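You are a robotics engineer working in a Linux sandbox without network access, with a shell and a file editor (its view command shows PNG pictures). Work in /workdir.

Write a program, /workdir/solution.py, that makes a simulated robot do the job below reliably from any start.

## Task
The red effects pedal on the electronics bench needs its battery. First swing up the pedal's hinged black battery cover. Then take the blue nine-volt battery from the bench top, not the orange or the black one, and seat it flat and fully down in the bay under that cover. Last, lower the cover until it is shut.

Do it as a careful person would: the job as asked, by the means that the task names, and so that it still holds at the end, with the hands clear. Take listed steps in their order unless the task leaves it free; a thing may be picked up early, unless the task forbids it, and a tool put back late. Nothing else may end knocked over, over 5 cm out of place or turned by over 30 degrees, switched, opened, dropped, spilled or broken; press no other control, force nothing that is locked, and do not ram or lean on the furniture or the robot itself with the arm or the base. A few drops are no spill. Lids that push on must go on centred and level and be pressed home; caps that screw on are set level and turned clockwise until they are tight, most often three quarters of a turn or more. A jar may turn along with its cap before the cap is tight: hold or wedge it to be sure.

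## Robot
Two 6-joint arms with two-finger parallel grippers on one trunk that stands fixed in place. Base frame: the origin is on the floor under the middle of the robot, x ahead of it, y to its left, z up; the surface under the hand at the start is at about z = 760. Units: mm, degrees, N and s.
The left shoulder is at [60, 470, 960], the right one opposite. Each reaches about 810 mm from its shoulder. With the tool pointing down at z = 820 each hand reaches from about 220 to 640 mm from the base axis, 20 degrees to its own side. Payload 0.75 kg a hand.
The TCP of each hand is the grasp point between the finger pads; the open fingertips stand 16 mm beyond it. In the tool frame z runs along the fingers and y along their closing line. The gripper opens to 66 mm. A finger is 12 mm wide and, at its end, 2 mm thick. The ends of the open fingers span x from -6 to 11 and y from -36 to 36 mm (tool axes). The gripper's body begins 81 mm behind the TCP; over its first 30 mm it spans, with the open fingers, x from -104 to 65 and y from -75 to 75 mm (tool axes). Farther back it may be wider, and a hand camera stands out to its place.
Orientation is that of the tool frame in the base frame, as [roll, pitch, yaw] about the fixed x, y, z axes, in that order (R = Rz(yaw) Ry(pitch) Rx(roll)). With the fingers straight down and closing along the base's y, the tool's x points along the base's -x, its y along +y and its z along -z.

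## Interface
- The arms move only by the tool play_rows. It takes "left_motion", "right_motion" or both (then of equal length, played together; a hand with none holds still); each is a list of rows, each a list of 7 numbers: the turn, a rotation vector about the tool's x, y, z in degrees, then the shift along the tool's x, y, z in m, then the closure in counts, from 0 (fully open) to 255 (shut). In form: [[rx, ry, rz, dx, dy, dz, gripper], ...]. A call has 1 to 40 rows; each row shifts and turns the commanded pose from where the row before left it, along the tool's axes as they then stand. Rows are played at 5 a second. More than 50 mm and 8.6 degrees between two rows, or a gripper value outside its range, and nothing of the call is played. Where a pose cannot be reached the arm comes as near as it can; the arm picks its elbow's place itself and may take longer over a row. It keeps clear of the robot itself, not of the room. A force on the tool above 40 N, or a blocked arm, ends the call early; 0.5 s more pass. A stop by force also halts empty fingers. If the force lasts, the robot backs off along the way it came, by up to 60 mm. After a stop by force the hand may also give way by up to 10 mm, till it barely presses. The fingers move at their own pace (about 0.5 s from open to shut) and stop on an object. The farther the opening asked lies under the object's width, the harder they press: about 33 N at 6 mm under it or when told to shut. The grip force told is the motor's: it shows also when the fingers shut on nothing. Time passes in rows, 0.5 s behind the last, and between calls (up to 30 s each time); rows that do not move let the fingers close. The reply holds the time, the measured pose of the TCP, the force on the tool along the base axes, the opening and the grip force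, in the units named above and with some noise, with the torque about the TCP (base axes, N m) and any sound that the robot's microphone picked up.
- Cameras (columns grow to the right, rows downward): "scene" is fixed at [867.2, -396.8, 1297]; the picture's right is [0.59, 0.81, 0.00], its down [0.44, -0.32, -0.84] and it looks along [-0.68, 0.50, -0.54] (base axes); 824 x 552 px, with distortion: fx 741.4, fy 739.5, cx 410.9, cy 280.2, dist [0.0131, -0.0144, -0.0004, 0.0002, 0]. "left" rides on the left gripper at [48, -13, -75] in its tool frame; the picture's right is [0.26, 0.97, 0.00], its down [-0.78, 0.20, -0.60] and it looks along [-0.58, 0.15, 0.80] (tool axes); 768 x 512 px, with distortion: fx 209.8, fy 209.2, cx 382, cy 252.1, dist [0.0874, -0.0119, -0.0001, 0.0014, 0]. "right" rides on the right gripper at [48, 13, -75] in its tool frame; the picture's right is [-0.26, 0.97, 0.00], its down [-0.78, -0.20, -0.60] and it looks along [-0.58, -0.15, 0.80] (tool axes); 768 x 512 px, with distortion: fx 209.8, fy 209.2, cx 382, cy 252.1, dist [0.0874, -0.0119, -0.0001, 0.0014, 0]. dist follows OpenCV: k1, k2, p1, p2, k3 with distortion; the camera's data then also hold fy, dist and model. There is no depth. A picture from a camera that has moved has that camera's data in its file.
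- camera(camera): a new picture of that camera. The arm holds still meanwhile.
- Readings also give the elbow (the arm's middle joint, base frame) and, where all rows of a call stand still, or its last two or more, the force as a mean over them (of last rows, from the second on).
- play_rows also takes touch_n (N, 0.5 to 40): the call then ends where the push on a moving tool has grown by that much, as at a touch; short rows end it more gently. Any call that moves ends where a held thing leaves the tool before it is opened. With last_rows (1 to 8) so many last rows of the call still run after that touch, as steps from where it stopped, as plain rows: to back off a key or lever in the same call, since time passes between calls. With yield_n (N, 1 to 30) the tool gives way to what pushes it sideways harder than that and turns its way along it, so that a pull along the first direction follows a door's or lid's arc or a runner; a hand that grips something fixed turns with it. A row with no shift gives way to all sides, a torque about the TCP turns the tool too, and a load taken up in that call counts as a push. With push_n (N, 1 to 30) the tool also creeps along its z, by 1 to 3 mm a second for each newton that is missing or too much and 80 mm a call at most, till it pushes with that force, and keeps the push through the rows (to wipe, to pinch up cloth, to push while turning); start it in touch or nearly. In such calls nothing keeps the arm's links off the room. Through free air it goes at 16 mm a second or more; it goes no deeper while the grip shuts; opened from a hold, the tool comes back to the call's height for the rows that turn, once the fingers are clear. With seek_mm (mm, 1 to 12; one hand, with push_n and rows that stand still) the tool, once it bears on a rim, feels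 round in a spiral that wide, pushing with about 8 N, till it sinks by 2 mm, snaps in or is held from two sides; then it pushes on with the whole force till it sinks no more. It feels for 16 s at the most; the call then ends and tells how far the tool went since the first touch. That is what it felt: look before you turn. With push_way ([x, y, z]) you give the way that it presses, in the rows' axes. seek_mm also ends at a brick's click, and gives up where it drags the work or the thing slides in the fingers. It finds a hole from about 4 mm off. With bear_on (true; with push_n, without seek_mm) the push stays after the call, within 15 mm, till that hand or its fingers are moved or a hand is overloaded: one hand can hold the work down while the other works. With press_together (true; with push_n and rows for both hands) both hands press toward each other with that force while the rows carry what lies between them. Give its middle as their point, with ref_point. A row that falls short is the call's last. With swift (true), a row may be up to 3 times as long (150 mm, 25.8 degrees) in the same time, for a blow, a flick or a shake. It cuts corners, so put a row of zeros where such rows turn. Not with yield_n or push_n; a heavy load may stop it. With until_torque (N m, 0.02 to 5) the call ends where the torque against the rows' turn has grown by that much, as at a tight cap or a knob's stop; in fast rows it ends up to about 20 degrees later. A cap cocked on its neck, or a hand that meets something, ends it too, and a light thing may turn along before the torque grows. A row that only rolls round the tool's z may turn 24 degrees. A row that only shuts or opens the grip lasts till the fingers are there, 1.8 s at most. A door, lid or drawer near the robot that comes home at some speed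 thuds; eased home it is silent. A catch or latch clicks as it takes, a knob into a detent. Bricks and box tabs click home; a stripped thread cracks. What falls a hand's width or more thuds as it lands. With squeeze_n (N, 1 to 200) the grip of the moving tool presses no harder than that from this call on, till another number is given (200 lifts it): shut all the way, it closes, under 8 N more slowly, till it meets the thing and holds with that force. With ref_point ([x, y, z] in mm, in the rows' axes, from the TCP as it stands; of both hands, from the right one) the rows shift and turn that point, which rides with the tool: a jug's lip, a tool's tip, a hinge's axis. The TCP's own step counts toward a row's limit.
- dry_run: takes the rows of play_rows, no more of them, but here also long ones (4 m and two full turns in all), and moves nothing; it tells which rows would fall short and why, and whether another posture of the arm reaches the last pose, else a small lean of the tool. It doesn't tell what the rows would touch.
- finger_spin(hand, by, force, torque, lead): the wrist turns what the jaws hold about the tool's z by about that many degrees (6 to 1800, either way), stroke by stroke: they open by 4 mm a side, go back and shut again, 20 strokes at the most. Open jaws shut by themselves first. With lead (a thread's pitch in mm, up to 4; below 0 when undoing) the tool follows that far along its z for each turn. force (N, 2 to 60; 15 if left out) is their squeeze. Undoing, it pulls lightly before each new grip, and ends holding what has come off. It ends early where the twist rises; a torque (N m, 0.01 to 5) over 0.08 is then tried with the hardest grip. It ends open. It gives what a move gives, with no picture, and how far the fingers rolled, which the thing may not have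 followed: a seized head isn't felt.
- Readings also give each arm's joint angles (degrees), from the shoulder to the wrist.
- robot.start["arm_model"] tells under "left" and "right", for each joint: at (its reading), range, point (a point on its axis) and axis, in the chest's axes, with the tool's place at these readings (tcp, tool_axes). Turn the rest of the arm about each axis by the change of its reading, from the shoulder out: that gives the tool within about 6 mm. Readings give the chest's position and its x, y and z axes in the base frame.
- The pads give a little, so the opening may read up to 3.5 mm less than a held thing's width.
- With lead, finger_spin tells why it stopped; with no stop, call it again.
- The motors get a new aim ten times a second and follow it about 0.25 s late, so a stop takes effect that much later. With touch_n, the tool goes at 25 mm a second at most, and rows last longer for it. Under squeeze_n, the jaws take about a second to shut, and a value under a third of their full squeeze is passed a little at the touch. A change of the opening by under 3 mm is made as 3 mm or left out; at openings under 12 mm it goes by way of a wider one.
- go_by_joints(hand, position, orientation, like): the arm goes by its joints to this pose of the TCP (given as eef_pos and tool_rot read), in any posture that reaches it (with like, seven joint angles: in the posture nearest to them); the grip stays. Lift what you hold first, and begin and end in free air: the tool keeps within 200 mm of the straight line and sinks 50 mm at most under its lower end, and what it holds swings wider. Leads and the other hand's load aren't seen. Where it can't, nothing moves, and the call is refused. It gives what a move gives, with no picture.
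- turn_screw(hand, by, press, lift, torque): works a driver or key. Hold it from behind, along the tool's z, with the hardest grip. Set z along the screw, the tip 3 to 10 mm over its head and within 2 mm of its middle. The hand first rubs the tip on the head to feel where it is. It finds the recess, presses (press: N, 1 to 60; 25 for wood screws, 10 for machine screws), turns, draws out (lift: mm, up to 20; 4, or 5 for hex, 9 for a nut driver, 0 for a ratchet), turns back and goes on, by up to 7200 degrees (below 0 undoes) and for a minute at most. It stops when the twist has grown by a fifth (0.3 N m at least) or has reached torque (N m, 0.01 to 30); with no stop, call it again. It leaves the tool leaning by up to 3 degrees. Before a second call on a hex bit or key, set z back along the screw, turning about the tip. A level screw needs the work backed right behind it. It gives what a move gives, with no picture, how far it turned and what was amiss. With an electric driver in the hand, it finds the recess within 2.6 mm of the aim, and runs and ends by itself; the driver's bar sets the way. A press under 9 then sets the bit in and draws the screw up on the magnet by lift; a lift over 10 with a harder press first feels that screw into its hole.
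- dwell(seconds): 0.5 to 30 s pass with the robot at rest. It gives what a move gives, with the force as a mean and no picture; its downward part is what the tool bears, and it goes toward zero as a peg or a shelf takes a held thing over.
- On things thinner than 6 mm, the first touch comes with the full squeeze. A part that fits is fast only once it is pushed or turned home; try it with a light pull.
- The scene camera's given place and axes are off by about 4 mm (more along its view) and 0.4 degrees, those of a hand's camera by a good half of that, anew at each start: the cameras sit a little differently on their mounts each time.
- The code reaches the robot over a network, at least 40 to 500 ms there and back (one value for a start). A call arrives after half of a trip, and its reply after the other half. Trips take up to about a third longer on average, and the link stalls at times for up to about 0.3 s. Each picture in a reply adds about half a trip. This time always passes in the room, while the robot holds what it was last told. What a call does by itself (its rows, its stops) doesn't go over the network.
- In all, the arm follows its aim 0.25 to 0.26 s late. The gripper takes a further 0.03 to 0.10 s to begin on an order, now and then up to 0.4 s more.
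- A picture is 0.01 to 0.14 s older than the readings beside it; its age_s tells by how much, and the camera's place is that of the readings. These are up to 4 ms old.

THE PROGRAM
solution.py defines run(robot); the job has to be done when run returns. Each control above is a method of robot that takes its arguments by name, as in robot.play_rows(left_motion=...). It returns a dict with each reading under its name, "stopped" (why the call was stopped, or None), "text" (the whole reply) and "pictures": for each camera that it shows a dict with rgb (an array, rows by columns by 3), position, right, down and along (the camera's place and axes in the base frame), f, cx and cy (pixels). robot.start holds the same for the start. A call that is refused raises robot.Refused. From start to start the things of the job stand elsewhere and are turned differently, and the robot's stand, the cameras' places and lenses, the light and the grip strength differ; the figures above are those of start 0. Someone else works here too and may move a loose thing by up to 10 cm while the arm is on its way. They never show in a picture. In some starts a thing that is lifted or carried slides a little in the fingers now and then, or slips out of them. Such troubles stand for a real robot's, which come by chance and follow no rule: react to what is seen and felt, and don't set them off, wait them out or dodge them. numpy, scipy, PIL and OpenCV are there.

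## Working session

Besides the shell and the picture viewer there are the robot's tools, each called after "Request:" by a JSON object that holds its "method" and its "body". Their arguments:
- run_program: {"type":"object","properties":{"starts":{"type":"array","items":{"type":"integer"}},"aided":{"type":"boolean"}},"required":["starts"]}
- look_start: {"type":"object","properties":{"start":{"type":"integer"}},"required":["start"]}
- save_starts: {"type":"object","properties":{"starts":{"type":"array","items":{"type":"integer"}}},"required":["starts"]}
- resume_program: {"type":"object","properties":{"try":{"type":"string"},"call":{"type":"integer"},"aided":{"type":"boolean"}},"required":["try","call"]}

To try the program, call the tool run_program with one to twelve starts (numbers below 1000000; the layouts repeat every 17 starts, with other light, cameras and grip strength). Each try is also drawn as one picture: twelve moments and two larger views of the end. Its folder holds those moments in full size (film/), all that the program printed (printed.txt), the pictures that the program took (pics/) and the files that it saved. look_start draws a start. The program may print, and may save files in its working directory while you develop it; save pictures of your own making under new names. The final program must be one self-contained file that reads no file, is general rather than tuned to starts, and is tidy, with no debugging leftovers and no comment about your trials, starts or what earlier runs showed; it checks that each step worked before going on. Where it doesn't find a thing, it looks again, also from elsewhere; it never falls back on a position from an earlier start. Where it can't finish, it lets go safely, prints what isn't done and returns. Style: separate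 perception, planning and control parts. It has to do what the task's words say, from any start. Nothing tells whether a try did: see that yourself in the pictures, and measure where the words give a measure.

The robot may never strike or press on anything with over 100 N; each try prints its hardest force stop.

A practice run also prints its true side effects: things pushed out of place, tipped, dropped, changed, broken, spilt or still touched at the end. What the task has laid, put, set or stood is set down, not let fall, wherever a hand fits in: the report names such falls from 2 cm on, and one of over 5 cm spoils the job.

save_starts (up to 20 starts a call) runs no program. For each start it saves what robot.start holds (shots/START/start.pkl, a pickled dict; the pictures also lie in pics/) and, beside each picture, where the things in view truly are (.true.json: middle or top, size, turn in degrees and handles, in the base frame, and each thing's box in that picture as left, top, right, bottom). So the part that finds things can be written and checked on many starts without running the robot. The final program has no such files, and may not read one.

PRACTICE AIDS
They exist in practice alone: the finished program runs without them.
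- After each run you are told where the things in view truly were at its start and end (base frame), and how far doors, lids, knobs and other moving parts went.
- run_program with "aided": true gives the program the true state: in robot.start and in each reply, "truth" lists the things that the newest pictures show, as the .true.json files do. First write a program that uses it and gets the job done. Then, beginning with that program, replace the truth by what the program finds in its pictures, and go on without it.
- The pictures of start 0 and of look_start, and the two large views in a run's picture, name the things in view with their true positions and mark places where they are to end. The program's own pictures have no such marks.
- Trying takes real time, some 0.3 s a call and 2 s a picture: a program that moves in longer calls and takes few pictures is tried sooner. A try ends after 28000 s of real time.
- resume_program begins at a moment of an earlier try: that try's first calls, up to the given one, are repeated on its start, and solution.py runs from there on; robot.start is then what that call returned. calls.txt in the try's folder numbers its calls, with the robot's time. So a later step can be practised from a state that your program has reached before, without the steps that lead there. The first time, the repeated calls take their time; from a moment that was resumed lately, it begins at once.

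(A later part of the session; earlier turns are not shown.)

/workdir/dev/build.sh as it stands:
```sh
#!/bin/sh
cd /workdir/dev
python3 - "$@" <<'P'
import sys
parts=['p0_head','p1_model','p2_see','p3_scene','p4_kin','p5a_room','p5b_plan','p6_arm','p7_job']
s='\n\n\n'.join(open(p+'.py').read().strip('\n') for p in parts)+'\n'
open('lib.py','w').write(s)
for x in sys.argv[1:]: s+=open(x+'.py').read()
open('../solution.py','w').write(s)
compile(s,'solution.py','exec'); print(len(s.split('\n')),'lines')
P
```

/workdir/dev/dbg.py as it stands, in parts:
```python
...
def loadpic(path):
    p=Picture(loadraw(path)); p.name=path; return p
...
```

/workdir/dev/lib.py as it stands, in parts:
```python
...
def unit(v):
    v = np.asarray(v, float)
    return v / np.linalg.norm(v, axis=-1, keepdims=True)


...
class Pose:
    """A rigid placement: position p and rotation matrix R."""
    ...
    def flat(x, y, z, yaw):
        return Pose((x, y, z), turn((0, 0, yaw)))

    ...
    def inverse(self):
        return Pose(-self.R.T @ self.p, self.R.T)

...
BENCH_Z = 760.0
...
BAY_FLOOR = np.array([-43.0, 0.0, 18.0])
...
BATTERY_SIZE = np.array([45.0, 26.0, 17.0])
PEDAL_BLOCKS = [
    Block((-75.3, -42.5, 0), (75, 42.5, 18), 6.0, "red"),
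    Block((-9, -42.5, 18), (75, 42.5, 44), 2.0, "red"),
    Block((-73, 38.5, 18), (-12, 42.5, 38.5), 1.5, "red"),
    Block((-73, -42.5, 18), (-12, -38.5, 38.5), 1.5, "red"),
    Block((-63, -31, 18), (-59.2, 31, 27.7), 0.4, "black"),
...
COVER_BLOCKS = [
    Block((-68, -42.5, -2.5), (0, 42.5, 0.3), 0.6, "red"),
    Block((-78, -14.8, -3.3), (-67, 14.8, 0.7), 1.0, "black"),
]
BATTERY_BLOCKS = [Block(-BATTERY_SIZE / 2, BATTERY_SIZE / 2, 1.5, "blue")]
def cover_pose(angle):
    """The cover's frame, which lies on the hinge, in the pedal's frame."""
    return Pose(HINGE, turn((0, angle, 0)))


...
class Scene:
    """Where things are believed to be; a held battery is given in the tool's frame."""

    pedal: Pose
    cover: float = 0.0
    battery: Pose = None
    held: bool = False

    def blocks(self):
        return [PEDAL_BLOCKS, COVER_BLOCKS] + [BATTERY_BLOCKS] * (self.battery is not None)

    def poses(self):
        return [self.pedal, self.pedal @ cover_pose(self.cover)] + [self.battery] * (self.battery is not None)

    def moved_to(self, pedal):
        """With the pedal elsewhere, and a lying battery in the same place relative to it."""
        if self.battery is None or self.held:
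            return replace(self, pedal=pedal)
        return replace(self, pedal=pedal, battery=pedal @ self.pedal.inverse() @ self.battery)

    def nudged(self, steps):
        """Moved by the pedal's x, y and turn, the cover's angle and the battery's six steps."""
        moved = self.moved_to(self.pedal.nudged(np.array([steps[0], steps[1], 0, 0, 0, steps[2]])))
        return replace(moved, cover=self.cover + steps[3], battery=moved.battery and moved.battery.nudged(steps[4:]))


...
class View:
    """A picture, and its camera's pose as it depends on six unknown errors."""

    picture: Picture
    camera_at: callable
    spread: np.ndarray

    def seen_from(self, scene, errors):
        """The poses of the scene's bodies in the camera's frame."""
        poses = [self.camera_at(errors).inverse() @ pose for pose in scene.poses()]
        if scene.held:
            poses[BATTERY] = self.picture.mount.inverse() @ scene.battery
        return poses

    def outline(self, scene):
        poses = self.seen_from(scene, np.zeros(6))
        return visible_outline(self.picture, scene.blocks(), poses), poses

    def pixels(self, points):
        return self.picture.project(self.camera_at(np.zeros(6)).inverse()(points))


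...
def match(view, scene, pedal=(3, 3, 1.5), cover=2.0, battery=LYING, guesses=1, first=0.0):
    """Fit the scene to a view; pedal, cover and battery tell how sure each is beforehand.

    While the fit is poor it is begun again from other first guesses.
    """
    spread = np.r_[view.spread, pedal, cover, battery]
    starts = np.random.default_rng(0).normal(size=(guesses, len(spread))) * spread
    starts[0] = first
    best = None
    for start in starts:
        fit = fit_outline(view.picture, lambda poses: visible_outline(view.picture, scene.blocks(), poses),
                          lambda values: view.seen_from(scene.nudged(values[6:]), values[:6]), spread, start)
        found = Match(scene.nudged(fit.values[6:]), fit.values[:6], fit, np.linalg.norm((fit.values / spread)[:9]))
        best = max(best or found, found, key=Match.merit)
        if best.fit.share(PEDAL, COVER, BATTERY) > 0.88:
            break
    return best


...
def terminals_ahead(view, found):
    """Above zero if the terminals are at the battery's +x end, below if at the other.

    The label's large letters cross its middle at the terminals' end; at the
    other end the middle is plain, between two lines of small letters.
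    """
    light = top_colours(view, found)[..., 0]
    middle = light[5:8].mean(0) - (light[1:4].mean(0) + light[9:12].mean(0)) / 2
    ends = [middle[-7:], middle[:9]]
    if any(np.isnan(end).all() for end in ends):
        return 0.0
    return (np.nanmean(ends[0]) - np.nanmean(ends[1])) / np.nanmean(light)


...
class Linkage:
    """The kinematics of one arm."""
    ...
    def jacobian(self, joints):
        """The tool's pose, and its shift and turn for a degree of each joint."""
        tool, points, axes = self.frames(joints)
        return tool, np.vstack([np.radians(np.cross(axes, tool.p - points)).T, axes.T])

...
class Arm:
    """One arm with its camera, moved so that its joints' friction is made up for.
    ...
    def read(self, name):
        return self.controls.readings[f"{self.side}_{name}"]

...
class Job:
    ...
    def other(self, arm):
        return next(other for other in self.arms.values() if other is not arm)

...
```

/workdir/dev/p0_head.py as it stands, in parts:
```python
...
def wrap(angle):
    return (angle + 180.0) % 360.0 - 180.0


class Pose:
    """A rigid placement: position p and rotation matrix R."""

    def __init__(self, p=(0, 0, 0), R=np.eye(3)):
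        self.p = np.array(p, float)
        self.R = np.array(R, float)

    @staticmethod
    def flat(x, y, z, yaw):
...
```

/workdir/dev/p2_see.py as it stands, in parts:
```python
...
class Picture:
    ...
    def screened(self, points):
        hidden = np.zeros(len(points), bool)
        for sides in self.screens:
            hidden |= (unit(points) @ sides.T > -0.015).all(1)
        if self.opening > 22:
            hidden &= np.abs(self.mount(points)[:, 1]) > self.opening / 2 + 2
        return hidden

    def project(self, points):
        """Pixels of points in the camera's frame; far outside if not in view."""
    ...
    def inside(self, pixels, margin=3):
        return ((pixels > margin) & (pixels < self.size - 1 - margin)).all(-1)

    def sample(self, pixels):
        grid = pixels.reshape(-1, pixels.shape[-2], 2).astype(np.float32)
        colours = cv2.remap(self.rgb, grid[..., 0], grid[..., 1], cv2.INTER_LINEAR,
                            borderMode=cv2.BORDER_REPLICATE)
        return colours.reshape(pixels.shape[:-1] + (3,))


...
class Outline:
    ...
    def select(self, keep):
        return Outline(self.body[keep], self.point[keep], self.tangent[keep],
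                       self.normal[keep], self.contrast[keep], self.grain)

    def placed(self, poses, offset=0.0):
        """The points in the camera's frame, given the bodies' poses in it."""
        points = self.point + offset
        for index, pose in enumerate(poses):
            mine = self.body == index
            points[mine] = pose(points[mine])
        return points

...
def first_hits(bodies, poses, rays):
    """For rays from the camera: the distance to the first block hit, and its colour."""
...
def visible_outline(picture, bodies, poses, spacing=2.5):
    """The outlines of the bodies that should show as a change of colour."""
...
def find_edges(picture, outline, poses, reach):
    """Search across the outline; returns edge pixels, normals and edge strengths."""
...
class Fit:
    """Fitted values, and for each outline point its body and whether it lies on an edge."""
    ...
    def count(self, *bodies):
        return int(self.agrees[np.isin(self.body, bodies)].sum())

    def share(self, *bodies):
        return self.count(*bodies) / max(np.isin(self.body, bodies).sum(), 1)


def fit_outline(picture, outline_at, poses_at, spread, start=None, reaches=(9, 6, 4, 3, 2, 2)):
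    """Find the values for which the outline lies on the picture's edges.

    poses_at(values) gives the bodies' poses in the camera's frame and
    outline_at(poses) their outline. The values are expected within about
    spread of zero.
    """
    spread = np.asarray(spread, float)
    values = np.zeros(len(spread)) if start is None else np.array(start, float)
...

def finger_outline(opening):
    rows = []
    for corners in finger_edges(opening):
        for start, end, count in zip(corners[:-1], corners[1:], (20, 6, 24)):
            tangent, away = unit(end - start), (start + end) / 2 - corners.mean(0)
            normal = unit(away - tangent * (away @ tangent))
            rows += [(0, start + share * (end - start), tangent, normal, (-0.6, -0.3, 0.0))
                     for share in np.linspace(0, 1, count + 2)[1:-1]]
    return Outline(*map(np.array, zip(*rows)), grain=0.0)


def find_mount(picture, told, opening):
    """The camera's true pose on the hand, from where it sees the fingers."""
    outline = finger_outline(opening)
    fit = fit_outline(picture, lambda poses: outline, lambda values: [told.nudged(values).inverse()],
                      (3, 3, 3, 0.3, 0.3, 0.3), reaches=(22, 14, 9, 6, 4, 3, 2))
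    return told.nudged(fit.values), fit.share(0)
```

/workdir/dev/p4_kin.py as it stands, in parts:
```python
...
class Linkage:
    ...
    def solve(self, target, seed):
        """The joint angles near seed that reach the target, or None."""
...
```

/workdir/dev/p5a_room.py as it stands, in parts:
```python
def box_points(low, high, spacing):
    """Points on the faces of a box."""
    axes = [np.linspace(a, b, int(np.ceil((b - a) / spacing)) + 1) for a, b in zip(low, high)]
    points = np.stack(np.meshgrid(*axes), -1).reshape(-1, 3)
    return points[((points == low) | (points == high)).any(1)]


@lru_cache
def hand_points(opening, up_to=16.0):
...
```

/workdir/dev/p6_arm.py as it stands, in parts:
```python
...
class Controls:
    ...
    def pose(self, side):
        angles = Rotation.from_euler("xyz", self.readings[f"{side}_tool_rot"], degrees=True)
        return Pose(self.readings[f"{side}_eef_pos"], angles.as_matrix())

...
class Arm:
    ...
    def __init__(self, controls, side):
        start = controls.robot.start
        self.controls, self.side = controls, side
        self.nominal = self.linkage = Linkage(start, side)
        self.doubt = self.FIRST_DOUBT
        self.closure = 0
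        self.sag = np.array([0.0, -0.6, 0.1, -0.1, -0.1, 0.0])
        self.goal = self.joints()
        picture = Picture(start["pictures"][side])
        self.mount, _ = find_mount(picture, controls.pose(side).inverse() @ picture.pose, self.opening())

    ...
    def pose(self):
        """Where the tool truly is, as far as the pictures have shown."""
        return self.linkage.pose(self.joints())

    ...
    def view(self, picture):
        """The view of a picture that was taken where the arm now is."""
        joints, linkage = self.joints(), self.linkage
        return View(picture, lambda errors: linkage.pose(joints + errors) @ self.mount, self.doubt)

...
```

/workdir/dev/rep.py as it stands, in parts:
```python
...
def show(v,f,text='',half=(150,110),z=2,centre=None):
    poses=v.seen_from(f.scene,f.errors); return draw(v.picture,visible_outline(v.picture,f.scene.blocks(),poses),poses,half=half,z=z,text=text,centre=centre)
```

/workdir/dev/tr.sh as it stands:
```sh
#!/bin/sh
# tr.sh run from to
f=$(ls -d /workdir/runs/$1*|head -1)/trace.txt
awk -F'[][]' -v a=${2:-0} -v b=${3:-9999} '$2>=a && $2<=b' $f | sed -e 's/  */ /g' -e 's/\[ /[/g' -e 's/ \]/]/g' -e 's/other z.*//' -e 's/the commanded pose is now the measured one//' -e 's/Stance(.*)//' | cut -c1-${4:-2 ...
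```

View /workdir/m1.png

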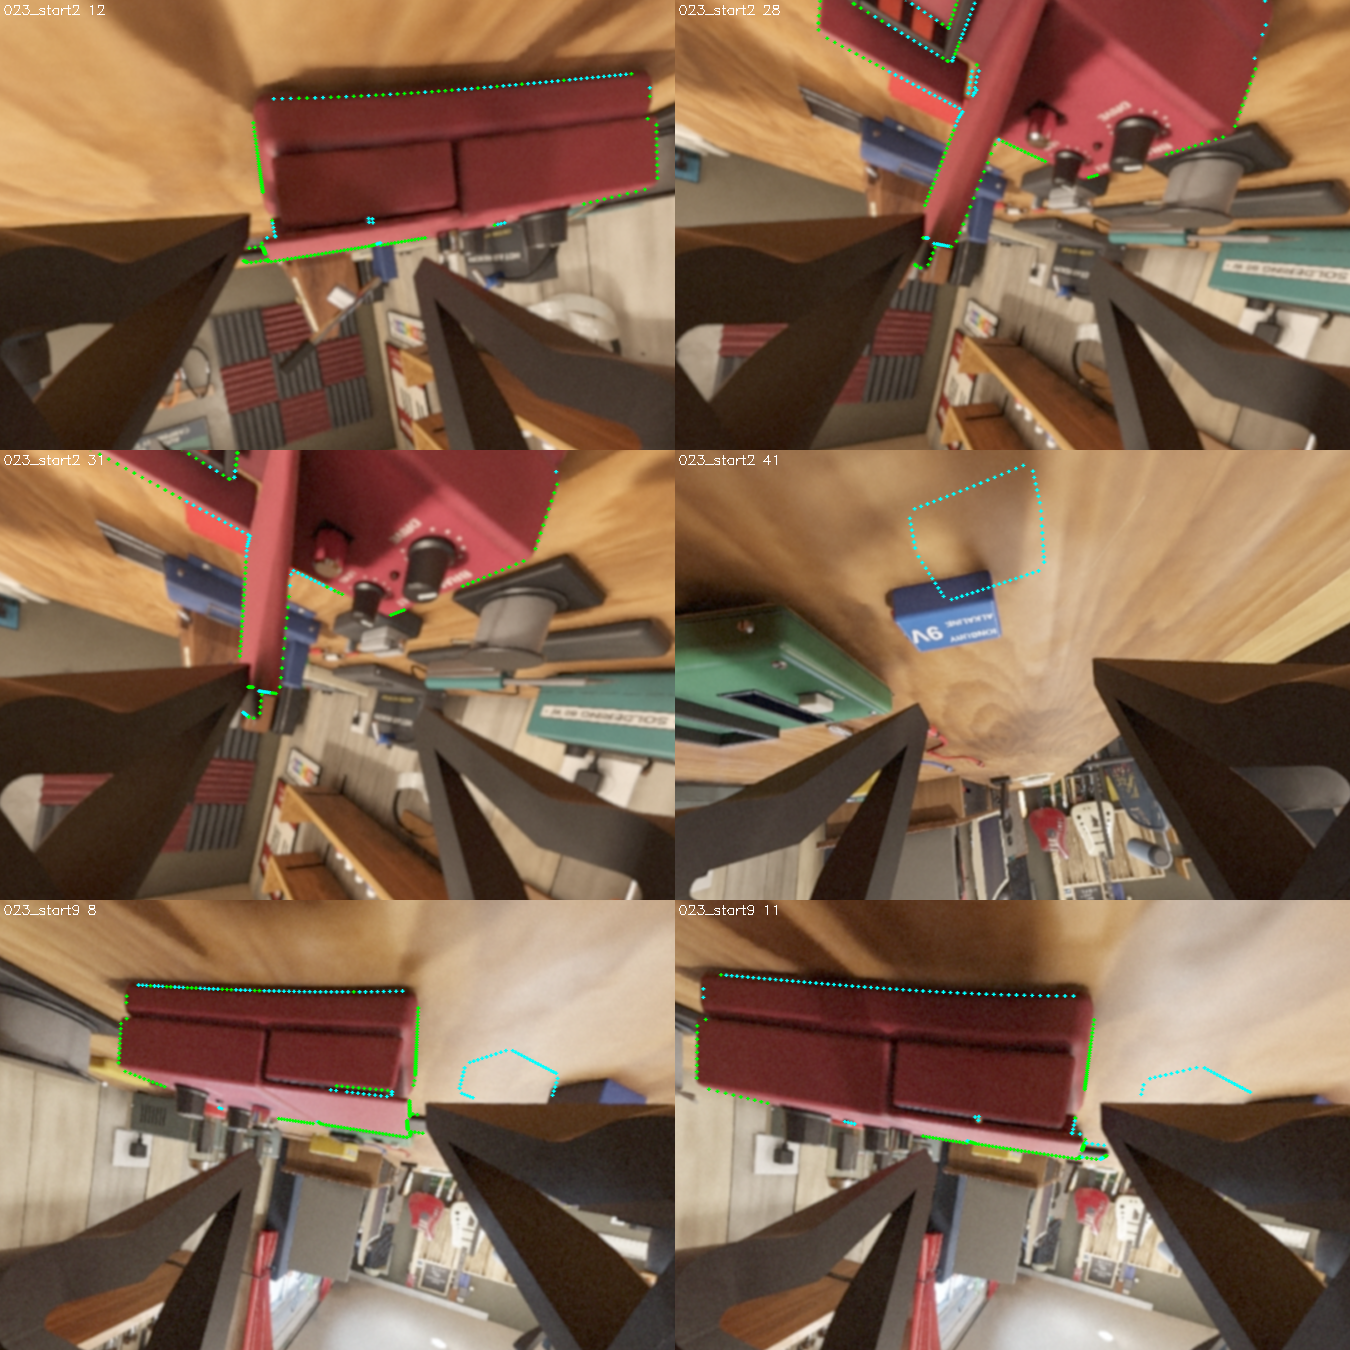

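```bash
cd /workdir; for r in runs/016_start5 runs/015_start2 runs/014_start6 runs/015_start13 runs/016_start0 runs/016_start8 runs/016_start4 runs/016_start19 runs/016_start30 runs/014_start10; do echo $r; grep -E "push . \[ *0\. +0\. +[0-9]" $r/trace.txt | sed -e 's/  */ /g' -e 's/\[ /[/g' | awk '{printf "%s:%s/F%s ", $6,$10,$14}' | tr -d ']'; echo; done; dev/tr.sh 023_start6 12 22 | grep push; dev/tr.sh 023_start6 34
```

```text
runs/016_start5
2.:43.6/F-2.5 4.:47./F-11.7, 6.:48.6/F-7.4 0.:51./F12.1, 
runs/015_start2
2.:45./F1.6, 4.:45.2/F-9.1 6.:45.8/F-11.1 8.:46.1/F-13.3 10.:46.5/F-12.2 12.:53.6/F-10.6 0.:55.2/F-0.5 
runs/014_start6
2.:44./F17.9, 4.:44.1/F-9.8 6.:44.5/F-9.7 8.:50.5/F-7.1 0.:55.6/F1.8 
runs/015_start13
2.:45./F5.7, 4.:45./F-22.0, 6.:44.9/F-12.8 8.:44.8/F-14.2 10.:45./F-4.8, 12.:45.2/F-17.4 14.:45.9/F-17.8 16.:50.3/F-18.4 0.:44.8/F-2.4 
runs/016_start0
2.:45.3/F-2.7 4.:51.5/F-4.3 0.:52.3/F0.9 
runs/016_start8
2.:43.1/F-3.7 4.:43.1/F-5.9 6.:43.3/F-10.4 8.:43.5/F-13.3 10.:43.4/F-16.3 12.:43.7/F-17.3 14.:52.9/F-10.0 0.:56.4/F0.7 
runs/016_start4
2.:43./F-5.0, 4.:43./F4.4, 6.:43.3/F-12.5 8.:44./F-10.5, 10.:51.1/F-9.7 0.:53.7/F-0.8 
runs/016_start19
2.:45.2/F-3.4 4.:50.9/F-5.7 0.:52.1/F-0.4 
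runs/016_start30
2.:43.7/F-3.9 4.:43.9/F-7.0 6.:44.5/F-10.1 8.:44.9/F-15.5 10.:45.8/F-14.3 12.:56.7/F-9.4 0.:56.7/F0.2 
runs/014_start10
2.:44.5/F-0.5 0.:44.6/F-2.9 
[14] push l [-0. -0. -14.] at [501.9 -41.1 48.4] F [-8.0, 6.7, 20.7] lead [-0.1 3.1 1.5 -0.3 -0.3 0.9] q2 55.3 open 66.1 
[15] push l [-0. -0. -16.] at [502.2 -41.7 48.5] F [-12.5, 14.0, 13.3] lead [-0.1 1.2 1.2 1.1 -0.2 0.3] q2 55.4 open 66.1 
[16] push l [-0. -0. -24.8] at [502.6 -42.4 50.] F [2.9, -2.0, 13.1] lead [-0. 2.1 1.4 -0. -0.4 0.7] q2 55.4 open 66.1 
[17] push l [-0. -0. -24.8] at [502.8 -42.2 51.2] F [3.4, -0.6, 14.5] lead [0.1 2.1 1.1 -0.9 -0.6 1.8] q2 55.5 open 66.1 
[18] push l [-0. -0. -24.8] at [503.2 -41.9 52.4] F [5.6, -3.3, 11.2] lead [0. 2.2 1. -0.6 -0.5 1.6] q2 55.4 open 66.1 
[19] push l [-0. -0. -24.8] at [503.3 -41.3 53.7] F [-1.1, 3.5, 14.0] lead [0. 2.3 1. -0.4 -0.4 1.5] q2 55.2 open 66.1 
[20] push l [-0. -0. -24.8] at [503.4 -41. 55.2] F [4.5, -1.1, 13.1] lead [0.1 2.2 1. -0.7 -0.6 1.5] q2 55.2 open 66.1 
[21] push l [0. 0. 0.] at [503.8 -40.6 55.2] F [0.9, -0.9, -2.5] lead [-0. -0.6 0. 0.2 -0.1 0.] q2 55.2 open 66.1 
[34] go l 42 at [420.7 -62. 125.5] miss [-1.6 -1.1 -0.5 -0.3 0.5 -0.4] 
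[36] LOOK l ped 0.89/231 cov 0.88/98 bat 0.52/33 err [0.4 0.1 0.1 0.8 -0.3 -0.2] P [557.2 -66.] -0.7 cover 95.9 B [-124.5 79.2 8.5] 62 0 || P [571.0, -51.0] 1.0 0 cover 95.6 B [-123.6 81.2 8.] 61 0
[36] == pick Grasp(side='right', quarter=0, tilt=15) t 90.2
[37] go l 14 at [298.3 269.6 245.2] miss [1.7 0.4 -5.2 1.7 1.1 0.2] 
[38] go r 15 at [434.8 14.6 88.] miss [-0.2 1.8 3.9 0.3 -0.3 0.] 
[40] LOOK r ped 0.80/206 cov 0.92/11 bat 1.00/64 err [0.4 -0.9 0.9 -0.4 0.1 8.3] P [561.1 -63.1] -0.9 cover 96.6 B [-121.5 83.3 8.5] 59 0 || P [571.0, -51.0] 1.0 0 cover 95.6 B [-123.6 81.2 8.] 61 0
[41] grip r 40 40.0
[42] go r 3 at [443.4 23.1 50.5] miss [-1.4 0.7 2.4 0.6 0.2 -0.1] 
[44] settle r 2 True [-0.5 0.1 -0.2 0.5 -0.4 -0.]
[46] LOOK r ped 0.87/172 cov 0.00/0 bat 1.00/64 err [0.1 0. 0. -0.3 -0.7 0.1] P [565.4 -60.7] -1.6 cover 95.9 B [-123.4 83.2 8.5] 60 0 || P [571.0, -51.0] 1.0 0 cover 95.6 B [-123.6 81.2 8.] 61 0
[46] LOOK r ped 0.87/173 cov 0.00/0 bat 1.00/64 err [0. 0.1 -0. -0.1 -0.6 0.1] P [566.8 -59.5] -1.8 cover 95.9 B [-123.5 83.1 8.5] 60 0 || P [571.0, -51.0] 1.0 0 cover 95.6 B [-123.6 81.2 8.] 61 0
[47] go r 6 at [447.6 28.5 24.1] miss [-0.5 0.6 2.9 0. 0.1 0.1] 
[48] settle r 1 True [0.3 -0.1 0.1 0.2 -0.1 0.1]
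[49] grip r 0 25.2
[49] == stage right (array([422.8, -14.4, 768.5]), -31) t 116.7
[50] go r 36 at [425.1 -13.3 47.7] miss [0.3 -0.4 3.3 0.2 0.1 -0.2] 
[52] LOOK r ped 0.82/112 cov 0.93/52 bat 1.00/64 err [0.1 0.2 0.1 0.3 -0. -0.2] P [566.7 -60.1] -2.6 cover 94.9 B [-147.2 40.3 23.8] -28 2 grip [6.8 -0.6 20.1] || P [571.0, -51.0] 1.0 0 cover 95.6 B [-147.3 41.6 26.] -28 1
[53] go r 4 at [422.9 -15.4 27.6] miss [2. 0.5 -0. 0.5 -0.4 0.] touch
[53] == let_go right 14 t 128.5
[54] push r [0. 0. 0.] at [422.3 -16. 27.8] F [2.6, 4.9, 2.2] lead [-0. -0.7 0.6 0. -0.6 0.1] q2 60.1 open 24.9 
[55] grip r 39 38.9
[56] go r 4 at [419.8 -17. 47.] miss [2.4 0.9 8.7 0.7 -0.9 0.2] 
[57] grip r 66 66.1
[57] == pick Grasp(side='right', quarter=1, tilt=25) t 134.9
[58] go r 26 at [419. -17.8 87.3] miss [1.7 2.7 2.9 0.2 -0.3 0.1] 
[60] LOOK r ped 0.97/228 cov 0.83/24 bat 0.77/49 err [-0. -0.3 -0.2 -0.7 -0.1 -0.1] P [568.9 -58.8] -1.2 cover 94.6 B [-148.7 42.3 6.6] -29 1 || P [571.0, -51.0] 1.0 0 cover 95.6 B [-149.3 38.6 8.] -28 0
[61] grip r 59 58.9
[62] go r 3 at [422. -12.7 53.5] miss [-1. -0.9 -2.3 -0.4 0.3 0.2] 
[63] settle r 1 True [0.3 -0. -0.3 0. 0.1 -0.2]
[65] LOOK r ped 0.96/163 cov 1.00/9 bat 0.77/49 err [0. 0.1 0.1 -0.5 -0.2 -0.2] P [570.4 -58.3] -0.5 cover 94.7 B [-148.5 42.6 6.6] -29 1 || P [571.0, -51.0] 1.0 0 cover 95.6 B [-149.3 38.6 8.] -28 0
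[66] go r 5 at [423.4 -13.7 28.1] miss [-1.2 -0.9 -2.9 -0.4 0.1 0.] 
[67] settle r 1 True [0.4 0.8 0.3 0. -0.3 -0.]
[68] grip r 0 44.1
[68] == insert right -0.0 t 153.3
[69] go r 28 at [449.1 -57.9 65.3] miss [0.1 0.1 -0.7 0.2 0.3 0.1] 
[71] LOOK r ped 0.93/114 cov 0.89/84 bat 0.97/62 err [0. 0.2 0.3 0. 0.4 -0.2] P [570.2 -58.8] -0.7 cover 95.2 B [-122.9 -3.6 45.6] -90 1 grip [6.8 -0.4 14.6] || P [571.0, -51.0] 1.0 0 cover 95.6 B [-125.1 -3.8 47.] -89 1
[72] go r 10 at [525.7 -57.4 59.6] miss [1.5 -0.4 2. 0. -0.5 0.1] 
[73] settle r 1 True [0.4 0.1 0.8 0.6 0.3 0.1]
[75] LOOK r ped 0.80/150 cov 0.83/57 bat 0.98/63 err [-0.1 -0.1 0. 0.3 0.4 0.] P [569.9 -57.] -1.1 cover 95.9 B [-43.4 -3.7 45.6] -90 1 grip [7. -0.4 14.4] || P [571.0, -51.0] 1.0 0 cover 95.6 B [-44.1 -4.2 47.] -89 0
[76] go r 2 at [527. -55.8 55.9] miss [-0.1 0.1 0.7 0.3 -0. -0.1] 
[76] settle r 0 True [-0.1 0.1 0.7 0.3 -0. -0.1]
[77] go r 4 at [527.5 -55.9 41.8] miss [-0.7 0.2 -1.3 0.1 0.1 0.3] touch
[77] == let_go right 4.5 t 171.2
[78] push r [0. 0. 0.] at [527.7 -55.7 41.9] F [-6.5, -7.1, -1.1] lead [-0. -1. 0.7 -0.2 -0.6 0.3] q2 56.1 open 44.1 
[79] grip r 49 46.7
[80] go r 4 at [527. -56. 66.2] miss [0.8 0.6 4.5 0.2 -0.4 0.2] 
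[81] grip r 66 66.1
[82] go r 10 at [434.3 -54.6 124.7] miss [0.6 0.2 0.3 -0.1 0.3 0.] 
[84] LOOK r ped 0.85/184 cov 0.86/96 bat 1.00/37 err [0.1 -0. -0.1 -0.3 0.1 -0.4] P [569.9 -59.] -0.5 cover 96.1 B [-41.8 -0.2 25.8] -90 0 || P [570.0, -52.0] 1.0 0 cover 95.6 B [-43. -0.2 26.] -89 0
[86] LOOK r ped 0.85/181 cov 0.86/96 bat 1.00/38 err [0. 0. 0. -0.1 0.1 -0.1] P [569.8 -59.4] -0.2 cover 96.2 B [-43.9 0.1 27.2] -90 1 || P [570.0, -52.0] 1.0 0 cover 95.6 B [-43. -0.2 26.] -89 0
[86] == shut_cover t 184.4
[88] go r 40 at [577.5 -145.9 156.7] miss [-0.4 -0.1 -2.1 -0.1 0. 0.3] 
[90] LOOK r ped 0.61/131 cov 0.75/58 bat 0.96/50 err [-0.3 -0.4 -0.5 -0.3 -0.7 -0.4] P [568.8 -55.3] 0.4 cover 97.3 B [-43.8 0.6 27.2] -90 1 || P [570.0, -52.0] 1.0 0 cover 95.6 B [-43. -0.2 26.] -89 0
[91] grip r 0 0.0
[92] go r 11 at [587.8 -89.1 108.3] miss [-1. 0.2 0.6 0.2 0.2 0.3] 
[93] go r 28 at [494.9 -72.4 76.2] miss [0.6 0.3 -2.1 0. -0. 0.3] touch
[94] go r 8 at [494.9 -70.5 68.4] miss [-1. -1. -7.1 -0.4 0.3 0.2] touch
[95] push r [-0. -0. -4.] at [494.4 -71.1 67.6] F [4.2, 4.2, -0.6] lead [-0.1 -0.7 0.5 -0.2 -0.3 -0.6] q2 42.9 open 0.0 
[96] !! play_rows None ['heard: click'] [('heard', 'click')]
[96] push r [-0. -0. -8.] at [492.8 -72.9 65.2] F [5.9, 1.9, -0.2] lead [-0. -0.3 0.4 0.3 -0.4 -0.8] q2 42.9 open 0.0 
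[97] push r [0. 0. 0.] at [493. -73.2 65.4] F [10.3, 4.9, -3.2] lead [-0.1 -1. 0.5 0.3 -0.3 -0.5] q2 42.8 open 0.0 
[98] go r 3 at [493.1 -72.9 100.5] miss [0.9 1.3 0.7 0.3 -0.4 0.3] 
[100] go r 42 at [433.5 -56.8 124.8] miss [0.3 0.6 0.2 0.4 -0.2 -0.4] 
[101] grip r 66 66.1
[103] LOOK r ped 0.98/165 cov 1.00/93 bat 0.00/0 err [0.2 0.3 0.5 0.5 0.1 -0.1] P [571.7 -56.4] 0.6 cover -0.3 B [-43.8 0.6 27.2] -90 1 || P [570.0, -52.0] 1.0 0 cover -0.0 B [-43. -0.2 26.] -89 0
[104] go r 13 at [299.3 -269.5 243.3] miss [0.7 -0.5 -3.3 -0.9 0.6 0.] 
```

```bash
cd /workdir/dev; cat > t13.py <<'E'
exec(open('rep.py').read())
R=[];N=[]
for D in sorted(glob.glob('/workdir/runs/02[2-9]*')):
    L=pickle.load(open(D+'/log.pkl','rb'))
    for i,e in enumerate(L['log']):
        if e['kind'] not in('go','push'): continue
        K=Linkage(L['start'],e['side']); J=K.jacobian(e['q'])[1]
        felt=-(np.degrees(J[:3].T)@np.array(e['F'])/1000+J[3:].T@np.array(e['T']))/Arm.STIFFNESS
        R.append(np.r_[e['lead']-felt,e['lead']-e['sag']-felt]); N.append((os.path.basename(D),i,e['kind'],e['lead'],felt))
R=np.array(R); np.set_printoptions(precision=2)
print(len(R),'\nmean',R.mean(0),'\nsd',R.std(0),'\nmax',np.abs(R).max(0))
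for k in np.argsort(-np.abs(R[:,6:]).max(1))[:8]: print(N[k])
E
python3 t13.py
```

```text
235 
mean [-0.01 -0.37  0.22  0.05 -0.16 -0.08  0.    0.34 -0.02 -0.05  0.01  0.11] 
sd [0.37 0.67 0.56 0.51 0.61 0.57 0.37 0.63 0.5  0.45 0.58 0.53] 
max [1.05 2.03 2.4  2.1  1.86 2.47 1.   1.98 2.95 1.66 1.76 1.68]
('023_start2', 32, 'go', array([ 0.19, -1.08, -1.46, -1.2 ,  1.56,  0.66]), array([ 0.66, -0.48,  0.49, -0.07,  0.95, -0.1 ]))
('023_start9', 32, 'go', array([-0.11,  0.22, -0.33,  0.06,  0.15, -0.15]), array([-0.06, -0.9 , -1.25, -0.01, -1.32,  0.01]))
('022_start13', 24, 'go', array([-0.06,  1.02, -0.53,  0.67, -0.11, -0.33]), array([ 0.58, -0.42, -0.92, -0.3 , -1.08,  0.17]))
('022_start5', 34, 'go', array([-0.08,  0.38, -0.33, -0.66,  0.08,  0.44]), array([ 0.65, -0.6 , -1.12, -0.34, -1.31,  0.1 ]))
('022_start5', 24, 'go', array([ 0.05,  0.45, -0.06, -0.29, -0.27,  0.33]), array([ 0.6 , -0.31, -0.9 , -0.49, -0.9 , -0.03]))
('023_start2', 16, 'go', array([-0.19, -1.73, -0.58, -0.41,  0.37,  0.58]), array([-0.17, -1.54, -0.52,  0.41,  0.14, -0.1 ]))
('023_start2', 27, 'go', array([ 0.4 , -0.72,  1.56,  1.07, -1.29, -1.25]), array([-0.62, -0.26, -0.85,  0.42, -1.18,  0.1 ]))
('022_start13', 20, 'go', array([-0.19,  1.37, -1.35, -0.79,  0.29,  1.13]), array([-0.84,  0.36, -0.46,  0.13, -0.83, -0.19]))
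```

```bash
cd /workdir; python3 - <<'E'
import json,glob
for s in range(17):
    seen={}
    for f in glob.glob(f'shots/{s}/**/*.true.json',recursive=True):
        T=json.load(open(f)); T=T if isinstance(T,list) else T.get('things',T)
        for t in T:
            if 'battery' in t['name'] and 'nine' in t['name']: seen.setdefault(tuple(t['centre']),[]).append(f.split('_')[-1][0])
    print(s,seen)
E
ls shots/0 shots/0/*/
```

```text
0 {(526.0, 37.0, 768.0): ['s', 'r', 'l'], (585.0, 60.0, 768.0): ['s', 'r', 'l']}
1 {(458.0, -113.0, 768.0): ['s', 'r', 'l'], (585.0, 10.0, 768.0): ['s', 'r', 'l']}
2 {(431.0, 139.0, 768.0): ['s', 'r', 'l'], (585.0, 60.0, 768.0): ['s', 'r', 'l']}
3 {(440.0, 220.0, 768.0): ['s', 'r', 'l'], (585.0, 110.0, 768.0): ['s', 'r', 'l']}
4 {(448.0, -92.0, 768.0): ['s', 'r', 'l'], (585.0, 10.0, 768.0): ['s', 'r', 'l']}
5 {(458.0, 15.0, 768.0): ['s', 'r', 'l'], (585.0, 110.0, 768.0): ['s', 'r', 'l']}
6 {(446.0, 28.0, 768.0): ['s', 'r', 'l'], (585.0, 60.0, 768.0): ['s', 'r', 'l']}
7 {(416.0, -35.0, 768.0): ['s', 'r', 'l'], (585.0, 10.0, 768.0): ['s', 'r', 'l']}
8 {(428.0, 110.0, 768.0): ['s', 'r', 'l'], (585.0, 60.0, 768.0): ['s', 'r', 'l']}
9 {(493.0, 30.0, 768.0): ['s', 'r', 'l'], (635.0, 110.0, 768.0): ['s', 'r', 'l']}
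10 {(419.0, 75.0, 768.0): ['s', 'r', 'l'], (585.0, 60.0, 768.0): ['s', 'r', 'l']}
11 {(411.0, 34.0, 768.0): ['s', 'r', 'l'], (585.0, 10.0, 768.0): ['s', 'r', 'l']}
12 {(427.0, 39.0, 768.0): ['s', 'r', 'l'], (585.0, 10.0, 768.0): ['s', 'r', 'l']}
13 {(454.0, 26.0, 768.0): ['s', 'r', 'l'], (585.0, 60.0, 768.0): ['s', 'r', 'l']}
14 {(402.0, -14.0, 768.0): ['s', 'r', 'l'], (585.0, 10.0, 768.0): ['s', 'r', 'l']}
15 {(463.0, 15.0, 768.0): ['s', 'r', 'l'], (585.0, 10.0, 768.0): ['s', 'r', 'l']}
16 {(381.0, 110.0, 768.0): ['s', 'r', 'l'], (585.0, 60.0, 768.0): ['s', 'r', 'l']}
shots/0:
pics
start.pkl

shots/0/pics/:
000_left.json
000_left.png
000_left.true.json
000_right.json
000_right.png
000_right.true.json
000_scene.json
000_scene.png
000_scene.true.json
```

```bash
cd /workdir/dev; python3 - <<'E'
s=open('p2_see.py').read()
a=s.index('def fit_outline'); b=s.index('def finger_outline')
new='''def refine(picture, outline, poses_at, values, spread, edges, normals, trust, reach):
    """Values that bring the outline's points nearer to their edges, and how far off each then is.

    poses_at(values) gives the bodies' poses in the camera's frame. The values
    are expected within about spread of zero.
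    """
    def misfit(at):
        return ((picture.project(outline.placed(poses_at(at))) - edges) * normals).sum(1)

    error = misfit(values)
    slopes = np.column_stack([(misfit(values + 0.02 * way) - error) / 0.02 for way in np.eye(len(values))])
    slopes[np.abs(slopes).max(1) > 100] = 0
    change = np.zeros(len(values))
    for width in np.geomspace(reach, max(0.6, reach / 5), 6):
        weight = trust / (1 + ((error + slopes @ change) / width) ** 2) ** 2 / 2.0
        information = slopes.T @ (weight[:, None] * slopes) + np.diag(spread ** -2)
        change = -np.linalg.solve(information, slopes.T @ (weight * error) + values / spread ** 2)
    return values + change, misfit(values + change)


def fit_patch(picture, outline_at, poses_at, spread, patch):
    """Find the values for which the outline reaches as far as a patch of pixels does, in every direction."""
    angles = np.radians(np.arange(0, 360, 15))
    ways = np.c_[np.cos(angles), np.sin(angles)]
    extremes, values = patch[(patch @ ways.T).argmax(0)], np.zeros(len(spread))
    for reach in (400, 200, 100, 50, 25, 15):
        outline = outline_at(poses_at(values))
        if len(outline.body) < 8:
            break
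        outline = outline.select((picture.project(outline.placed(poses_at(values))) @ ways.T).argmax(0))
        values, _ = refine(picture, outline, poses_at, values, spread, extremes, ways, 0.15, reach)
    return values


def fit_outline(picture, outline_at, poses_at, spread, values, reaches=(9, 6, 4, 3, 2, 2)):
    """Find the values, near those given, for which the outline lies on the picture's edges."""
    for reach in reaches:
        outline = outline_at(poses_at(values))
        if len(outline.body) < 8:
            return Fit(values, outline.body, np.zeros(len(outline.body), bool))
        edges, normals, strength = find_edges(picture, outline, poses_at(values), reach)
        normals /= (normals * normals).sum(1, keepdims=True) + 1e-9
        trust = np.clip((strength - 2.5) / 8, 0, 1)
        values, misfit = refine(picture, outline, poses_at, values, spread, edges, normals, trust, reach)
    return Fit(values, outline.body, (np.abs(misfit) < 1.2) & (trust > 0.15))


'''
s=s[:a]+new+s[b:]
s=s.replace("(3, 3, 3, 0.3, 0.3, 0.3), reaches=","np.repeat((3, 0.3), 3), np.zeros(6), reaches=")
s=s.replace("    return told.nudged(fit.values), fit.share(0)","    return told.nudged(fit.values) if fit.share(0) > 0.5 else told")
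open('p2_see.py','w').write(s)
s=open('p6_arm.py').read()
s=s.replace("self.mount, _ = find_mount","self.mount = find_mount")
open('p6_arm.py','w').write(s)
E
cat > p3_scene.py <<'E'
PEDAL, COVER, BATTERY = range(3)

# How far things may be from where they are believed: the pedal in x, y and
# turn, the battery in three shifts and three turns.
STANDING = np.array([3, 3, 1.5])
LYING = np.array([6, 6, 0.2, 0.2, 0.2, 6])
LOOSE = np.array([4, 4, 4, 8, 8, 8])
GRIPPED = np.array([3, 1.5, 3, 1.5, 6, 2])


@dataclass
class Scene:
    """Where things are believed to be; a held battery is given in the tool's frame."""

    pedal: Pose
    cover: float = 0.0
    battery: Pose = None
    held: bool = False

    def blocks(self):
        return [PEDAL_BLOCKS, COVER_BLOCKS] + [BATTERY_BLOCKS] * (self.battery is not None)

    def poses(self):
        return [self.pedal, self.pedal @ cover_pose(self.cover)] + [self.battery] * (self.battery is not None)

    def is_over_pedal(self, place):
        return (np.abs(self.pedal.inverse()(place)[:2]) < (80, 45)).all()

    def is_loaded(self):
        """Whether the battery lies somewhere in the pedal."""
        return self.battery is not None and not self.held and self.is_over_pedal(self.battery.p)

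    def moved_to(self, pedal):
        """With the pedal, and what lies in it, elsewhere."""
        battery = pedal @ self.pedal.inverse() @ self.battery if self.is_loaded() else self.battery
        return replace(self, pedal=pedal, battery=battery)

    def nudged(self, steps):
        """Moved by the pedal's three steps, the cover's one and the battery's six."""
        moved = self.moved_to(self.pedal.nudged(np.array([steps[0], steps[1], 0, 0, 0, steps[2]])))
        return replace(moved, cover=self.cover + steps[3], battery=moved.battery and moved.battery.nudged(steps[4:]))


@dataclass
class View:
    """A picture, and its camera's pose as it depends on six unknown errors."""

    picture: Picture
    camera_at: callable
    spread: np.ndarray

    def seen_from(self, scene, errors):
        """The poses of the scene's bodies in the camera's frame."""
        poses = [self.camera_at(errors).inverse() @ pose for pose in scene.poses()]
        if scene.held:
            poses[BATTERY] = self.picture.mount.inverse() @ scene.battery
        return poses

    def on_plane(self, pixels, height):
        """The places at a height over the bench that some pixels show."""
        camera = self.camera_at(np.zeros(6))
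        rays = self.picture.rays(pixels) @ camera.R.T
        return camera.p + rays * (BENCH_Z + height - camera.p[2]) / np.minimum(rays[:, 2:], -1e-3)


def scene_view(picture):
    return View(picture, picture.pose.nudged, np.array([1.0, 1.0, 3.0, 0.05, 0.05, 0.05]))


def tint(rgb, colour):
    """How red or how blue some colours are, whatever their brightness; above zero counts."""
    red, green, blue = np.moveaxis(rgb, -1, 0) / (rgb.sum(-1) + 30)
    return np.minimum(red - green - 0.11, blue - green + 0.03) if colour == "red" else blue - red - 0.02


@dataclass
class Patch:
    """The border of a patch of one colour, and the bodies that may have that colour."""

    border: np.ndarray
    bodies: tuple

    def footprint(self, view, height):
        """The middle and the area of the patch, if it lies at a height over the bench."""
        places = view.on_plane(self.border, height)
        return (places.min(0) + places.max(0)) / 2, cv2.contourArea(places[:, :2].astype(np.float32))


def colour_patches(view, colour):
    """The patches of the pedal's or the battery's colour, the largest first."""
    mask = cv2.morphologyEx((tint(view.picture.rgb, colour) > 0).astype(np.uint8), cv2.MORPH_OPEN, np.ones((2, 2)))
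    mask = cv2.morphologyEx(mask, cv2.MORPH_CLOSE, np.ones((5, 5)))
    borders, _ = cv2.findContours(mask, cv2.RETR_EXTERNAL, cv2.CHAIN_APPROX_NONE)
    return [Patch(border[:, 0].astype(float), (PEDAL, COVER) if colour == "red" else (BATTERY,))
            for border in sorted(borders, key=cv2.contourArea, reverse=True) if cv2.contourArea(border) > 40]


def bench_patches(view, colour, height, least, most):
    """The patches that may be things on the bench, of least to most mm², with their places."""
    found = [(patch, *patch.footprint(view, height)) for patch in colour_patches(view, colour)]
    return [(patch, place) for patch, place, area in found
            if least < area < most and 220 < place[0] < 750 and abs(place[1]) < 450]


@dataclass
class Match:
    """A fitted scene, with the camera's errors."""

    view: View
    scene: Scene
    errors: np.ndarray
    fit: Fit

    def merit(self):
        return self.fit.count(PEDAL, COVER, BATTERY) * self.fit.share(PEDAL, COVER, BATTERY)

    def shows_pedal(self):
        return self.fit.share(PEDAL, COVER) > 0.48 and self.fit.count(PEDAL, COVER) > 50

    def shows_cover(self):
        return self.shows_pedal() and self.fit.share(COVER) > 0.55 and self.fit.count(COVER) > 20

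    def shows_battery(self):
        return self.fit.share(BATTERY) > 0.62 and self.fit.count(BATTERY) > 15 and self.blueness() > 0.01

    def battery_colours(self, points):
        """The colours at points of the battery; NaN where they are hidden."""
        picture, poses = self.view.picture, self.view.seen_from(self.scene, self.errors)
        points = poses[BATTERY](points)
        pixels = picture.project(points)
        colours = picture.sample(pixels)
        in_sight = first_hits(self.scene.blocks(), poses, unit(points))[1] == "blue"
        colours[~in_sight | picture.screened(points) | ~picture.inside(pixels)] = np.nan
        return colours

    def blueness(self):
        tints = tint(self.battery_colours(box_points(-0.4 * BATTERY_SIZE, 0.4 * BATTERY_SIZE, 4)), "blue")
        return np.nanpercentile(tints, 75) if np.isfinite(tints).sum() > 20 else -1.0

    def terminals_ahead(self):
        """Above zero if the terminals are at the battery's +x end, below if at the other.

        The label's large letters cross its middle at the terminals' end; at the
        other end the middle is plain, between two lines of small letters.
        """
        along, across = np.meshgrid(np.linspace(-19, 19, 20), np.linspace(-9, 9, 13))
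        top = np.c_[along.ravel(), across.ravel(), np.full(along.size, BATTERY_SIZE[2] / 2)]
        light = self.battery_colours(top)[:, 0].reshape(along.shape)
        middle = light[5:8].mean(0) - (light[1:4].mean(0) + light[9:12].mean(0)) / 2
        ends = [middle[-7:], middle[:9]]
        if any(np.isnan(end).all() for end in ends):
            return 0.0
        return (np.nanmean(ends[0]) - np.nanmean(ends[1])) / np.nanmean(light)


def match(view, scene, patch=None, pedal=STANDING, cover=2.0, battery=None):
    """Fit the scene to a view; pedal, cover and battery tell how sure each is beforehand.

    With a patch, the fit begins where the bodies of its colour cover it.
    """
    def poses_at(values):
        return view.seen_from(scene.nudged(values[6:]), values[:6])

    def outline_at(poses):
        return visible_outline(view.picture, scene.blocks(), poses)

    def patch_outline_at(poses):
        outline = outline_at(poses)
        return outline.select(np.isin(outline.body, patch.bodies))

    if battery is None:
        battery = GRIPPED if scene.held else LOOSE if scene.is_loaded() else LYING
    spread = np.r_[view.spread, pedal, cover, battery]
    first = np.zeros(len(spread)) if patch is None else fit_patch(view.picture, patch_outline_at, poses_at,
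                                                                  spread, patch.border)
    fit = fit_outline(view.picture, outline_at, poses_at, spread, first)
    return Match(view, scene.nudged(fit.values[6:]), fit.values[:6], fit)


def best_match(matches, *bodies):
    """The best of some matches for some bodies; none is made after a nearly perfect one."""
    best = None
    for found in matches:
        best = max(best or found, found, key=lambda each: each.fit.count(*bodies) * each.fit.share(*bodies))
        if best.fit.share(*bodies) > 0.85:
            break
    return best


def find_pedal(view, scene):
    """Search the whole view for the pedal; None if it is not there."""
    def guesses():
        for patch, place in bench_patches(view, "red", 35, 2500, 80000)[:2]:
            for yaw in scene.pedal.yaw + np.array([0, 35, -35, 70, -70]):
                yield match(view, scene.moved_to(Pose.flat(*place[:2], BENCH_Z, yaw)), patch, pedal=12 * STANDING)

    found = best_match(guesses(), PEDAL, COVER)
    return found if found and found.shows_pedal() and found.fit.share(PEDAL, COVER) > 0.65 else None


def locate(view, scene, cover=2.0):
    """Fit the scene to a view: as it is believed, with the cover at other angles, or with the pedal moved."""
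    def guesses():
        yield match(view, scene, cover=cover)
        for patch in colour_patches(view, "red")[:1]:
            yield match(view, scene, patch, cover=cover)
            for angle in (10, 45, 85):
                yield match(view, replace(scene, cover=angle), patch, cover=20.0)

    found = best_match(guesses(), PEDAL, COVER)
    if found.fit.share(PEDAL, COVER) < 0.8:
        moved = find_pedal(view, found.scene if found.shows_cover() else scene)
        if moved and moved.merit() > 1.2 * found.merit():
            return moved
    return found


def find_battery(view, scene):
    """Search the whole view for the blue battery: in the fingers, on the bench or in the pedal."""
    def guesses():
        if scene.held:
            yield from (match(view, scene, patch, battery=2 * GRIPPED) for patch in colour_patches(view, "blue")[:2])
            return
        yaws = np.arange(0, 180, 45) + (scene.battery.yaw if scene.battery else 0)
        for height, doubt in ((0, LYING * (4, 4, 1, 1, 1, 4)), (BAY_FLOOR[2] + 4, LOOSE * (4, 4, 1.5, 2, 2, 3))):
            for (patch, place), yaw in itertools.product(bench_patches(view, "blue", height + 12, 150, 6000)[:4], yaws):
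                if scene.is_over_pedal(place) == bool(height):
                    guess = Pose.flat(*place[:2], BENCH_Z + height + BATTERY_SIZE[2] / 2, yaw)
                    yield match(view, replace(scene, battery=guess), patch, battery=doubt)

    return best_match((found for found in guesses() if found.shows_battery()), BATTERY)
E
python3 - <<'E'
s=open('/workdir/dev/p4_kin.py').read()
a=s.index('def box_points'); b=s.index('@lru_cache') if '@lru_cache' in s else None
print(a,b)
E
grep -n "def box_points" p*.py; head -12 p5a_room.py
```

```text
p5a_room.py:1:def box_points(low, high, spacing):
def box_points(low, high, spacing):
    """Points on the faces of a box."""
    axes = [np.linspace(a, b, int(np.ceil((b - a) / spacing)) + 1) for a, b in zip(low, high)]
    points = np.stack(np.meshgrid(*axes), -1).reshape(-1, 3)
    return points[((points == low) | (points == high)).any(1)]


@lru_cache
def hand_points(opening, up_to=16.0):
    """Points on a hand, in the tool's frame, no farther along the fingers than up_to."""
    parts = [box_points(low, high, 15) for low, high in HAND_BOXES]
    for z in np.linspace(up_to, -80, 18):Traceback (most recent call last):
  File "<stdin>", line 2, in <module>
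ValueError: substring not found
```

```bash
cd /workdir/dev; python3 - <<'E'
s=open('p5a_room.py').read()
a=s.index('def box_points'); b=s.index('@lru_cache')
bp=s[a:b]; open('p5a_room.py','w').write(s[b:])
s=open('p0_head.py').read()
s=s.replace('class Pose:',bp+'class Pose:'); open('p0_head.py','w').write(s)
E
./build.sh; cat > ta.py <<'E'
exec(open('rep.py').read())
import sys
starts=[int(a) for a in sys.argv[1:]] or sorted(int(os.path.basename(d)) for d in glob.glob('/workdir/shots/*'))
def one(s):
    p=loadpic(f'/workdir/shots/{s}/pics/000_scene'); T=json.load(open(f'/workdir/shots/{s}/pics/000_scene.true.json')); T=T if isinstance(T,list) else T['things']
    TP=[t for t in T if t['name']=='overdrive pedal'][0]; TB=[t for t in T if t['name']=='nine-volt battery' and t['centre'][0]<560][0]
    v=scene_view(p); t=time.time(); f=find_pedal(v,Scene(Pose()))
    if not f: return f'{s} NO PEDAL'
    o=f'{s} ped {f.fit.share(0,1):.2f}/{f.fit.count(0,1)} d {f.scene.pedal.p[:2]-TP["centre"][:2]} {wrap(f.scene.pedal.yaw-TP["yaw"]-90):.1f}'
    b=find_battery(v,f.scene)
    if not b: return o+' NO BATTERY'
    d=wrap(b.scene.battery.yaw-TB['yaw']); sg=1 if abs(d)<90 else -1
    return o+f' bat {b.fit.share(2):.2f}/{b.fit.count(2)} d {b.scene.battery.p[:2]-TB["centre"][:2]} {wrap(d+90*(1-sg)):.1f} term {sg*b.terminals_ahead():.2f} blue {b.blueness():.2f} n {len(bench_patches(v,"blue",12,150,6000))} {time.time()-t:.1f}s'
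from multiprocessing import Pool
with Pool(2) as P:
    for o in P.imap(one,starts): print(o)
E
OMP_NUM_THREADS=1 python3 ta.py
```

```text
1441 lines
0 ped 0.94/151 d [-0.9  0.2] -0.4 bat 0.78/35 d [ 0.2 -1.3] -0.4 term 0.85 blue 0.13 n 4 4.6s
1 ped 0.93/138 d [-3.2 -0.4] -0.2 bat 0.91/31 d [-2.3  0.1] 0.3 term -0.00 blue 0.14 n 3 1.0s
2 ped 0.95/221 d [-7.2 -3.5] 0.0 bat 0.67/43 d [-7.1 -3.4] -2.1 term 1.39 blue 0.20 n 4 4.8s
3 ped 0.82/149 d [ 1.7 -6.6] -0.2 bat 1.00/64 d [ 1.7 -5.7] 2.0 term 1.10 blue 0.25 n 1 1.7s
4 ped 0.76/189 d [2.9 1.9] -0.5 bat 0.94/48 d [4.7 1.9] -1.9 term 1.00 blue 0.20 n 7 5.4s
5 ped 0.78/186 d [ 3.9 -2.6] -0.2 bat 0.86/37 d [ 4.2 -2.9] -0.2 term 0.51 blue 0.09 n 3 2.3s
6 ped 0.75/150 d [-7.3  0.4] -0.1 bat 0.84/54 d [-7.6  1.2] -0.7 term 1.17 blue 0.18 n 4 6.1s
7 ped 0.86/194 d [-7.  7.] 0.2 bat 0.62/40 d [-17.1  19.9] -1.2 term -0.06 blue 0.14 n 3 3.8s
8 ped 1.00/214 d [ 4.1 -2.8] -0.0 bat 0.86/55 d [ 4.1 -3.6] 2.4 term 1.20 blue 0.20 n 4 1.5s
9 ped 0.97/208 d [-1.1 -5.3] 0.2 bat 0.82/50 d [-1.5 -6. ] 0.8 term 0.26 blue 0.09 n 2 2.7s
10 ped 0.91/196 d [-5.1  1. ] -0.2 bat 1.00/64 d [-5.7  2.2] 0.0 term 1.00 blue 0.19 n 1 0.6s
11 ped 0.81/164 d [-1.5  2.6] 0.3 bat 0.94/60 d [-2.2  1.6] 0.7 term 0.35 blue 0.06 n 2 2.9s
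12 ped 1.00/147 d [-1.2 -0.1] -0.3 bat 0.80/51 d [0.7 0.2] -1.5 term 1.01 blue 0.17 n 5 4.8s
13 ped 0.93/212 d [-3.  -7.7] 0.4 bat 0.88/56 d [-4.2 -7.8] -0.3 term 0.82 blue 0.14 n 4 0.6s
14 ped 0.99/151 d [ 6.7 -0.8] 0.2 bat 0.98/63 d [ 5.4 -1.2] 0.6 term 0.51 blue 0.12 n 2 0.6s
15 ped 0.90/209 d [-8.5  4.5] -0.1 bat 0.88/56 d [-7.9  3.9] -1.5 term 0.89 blue 0.17 n 6 1.7s
16 ped 0.80/158 d [-0.8 -1.9] -0.1 bat 1.00/64 d [-1.3 -1.2] 0.1 term 1.21 blue 0.26 n 4 1.5s
```

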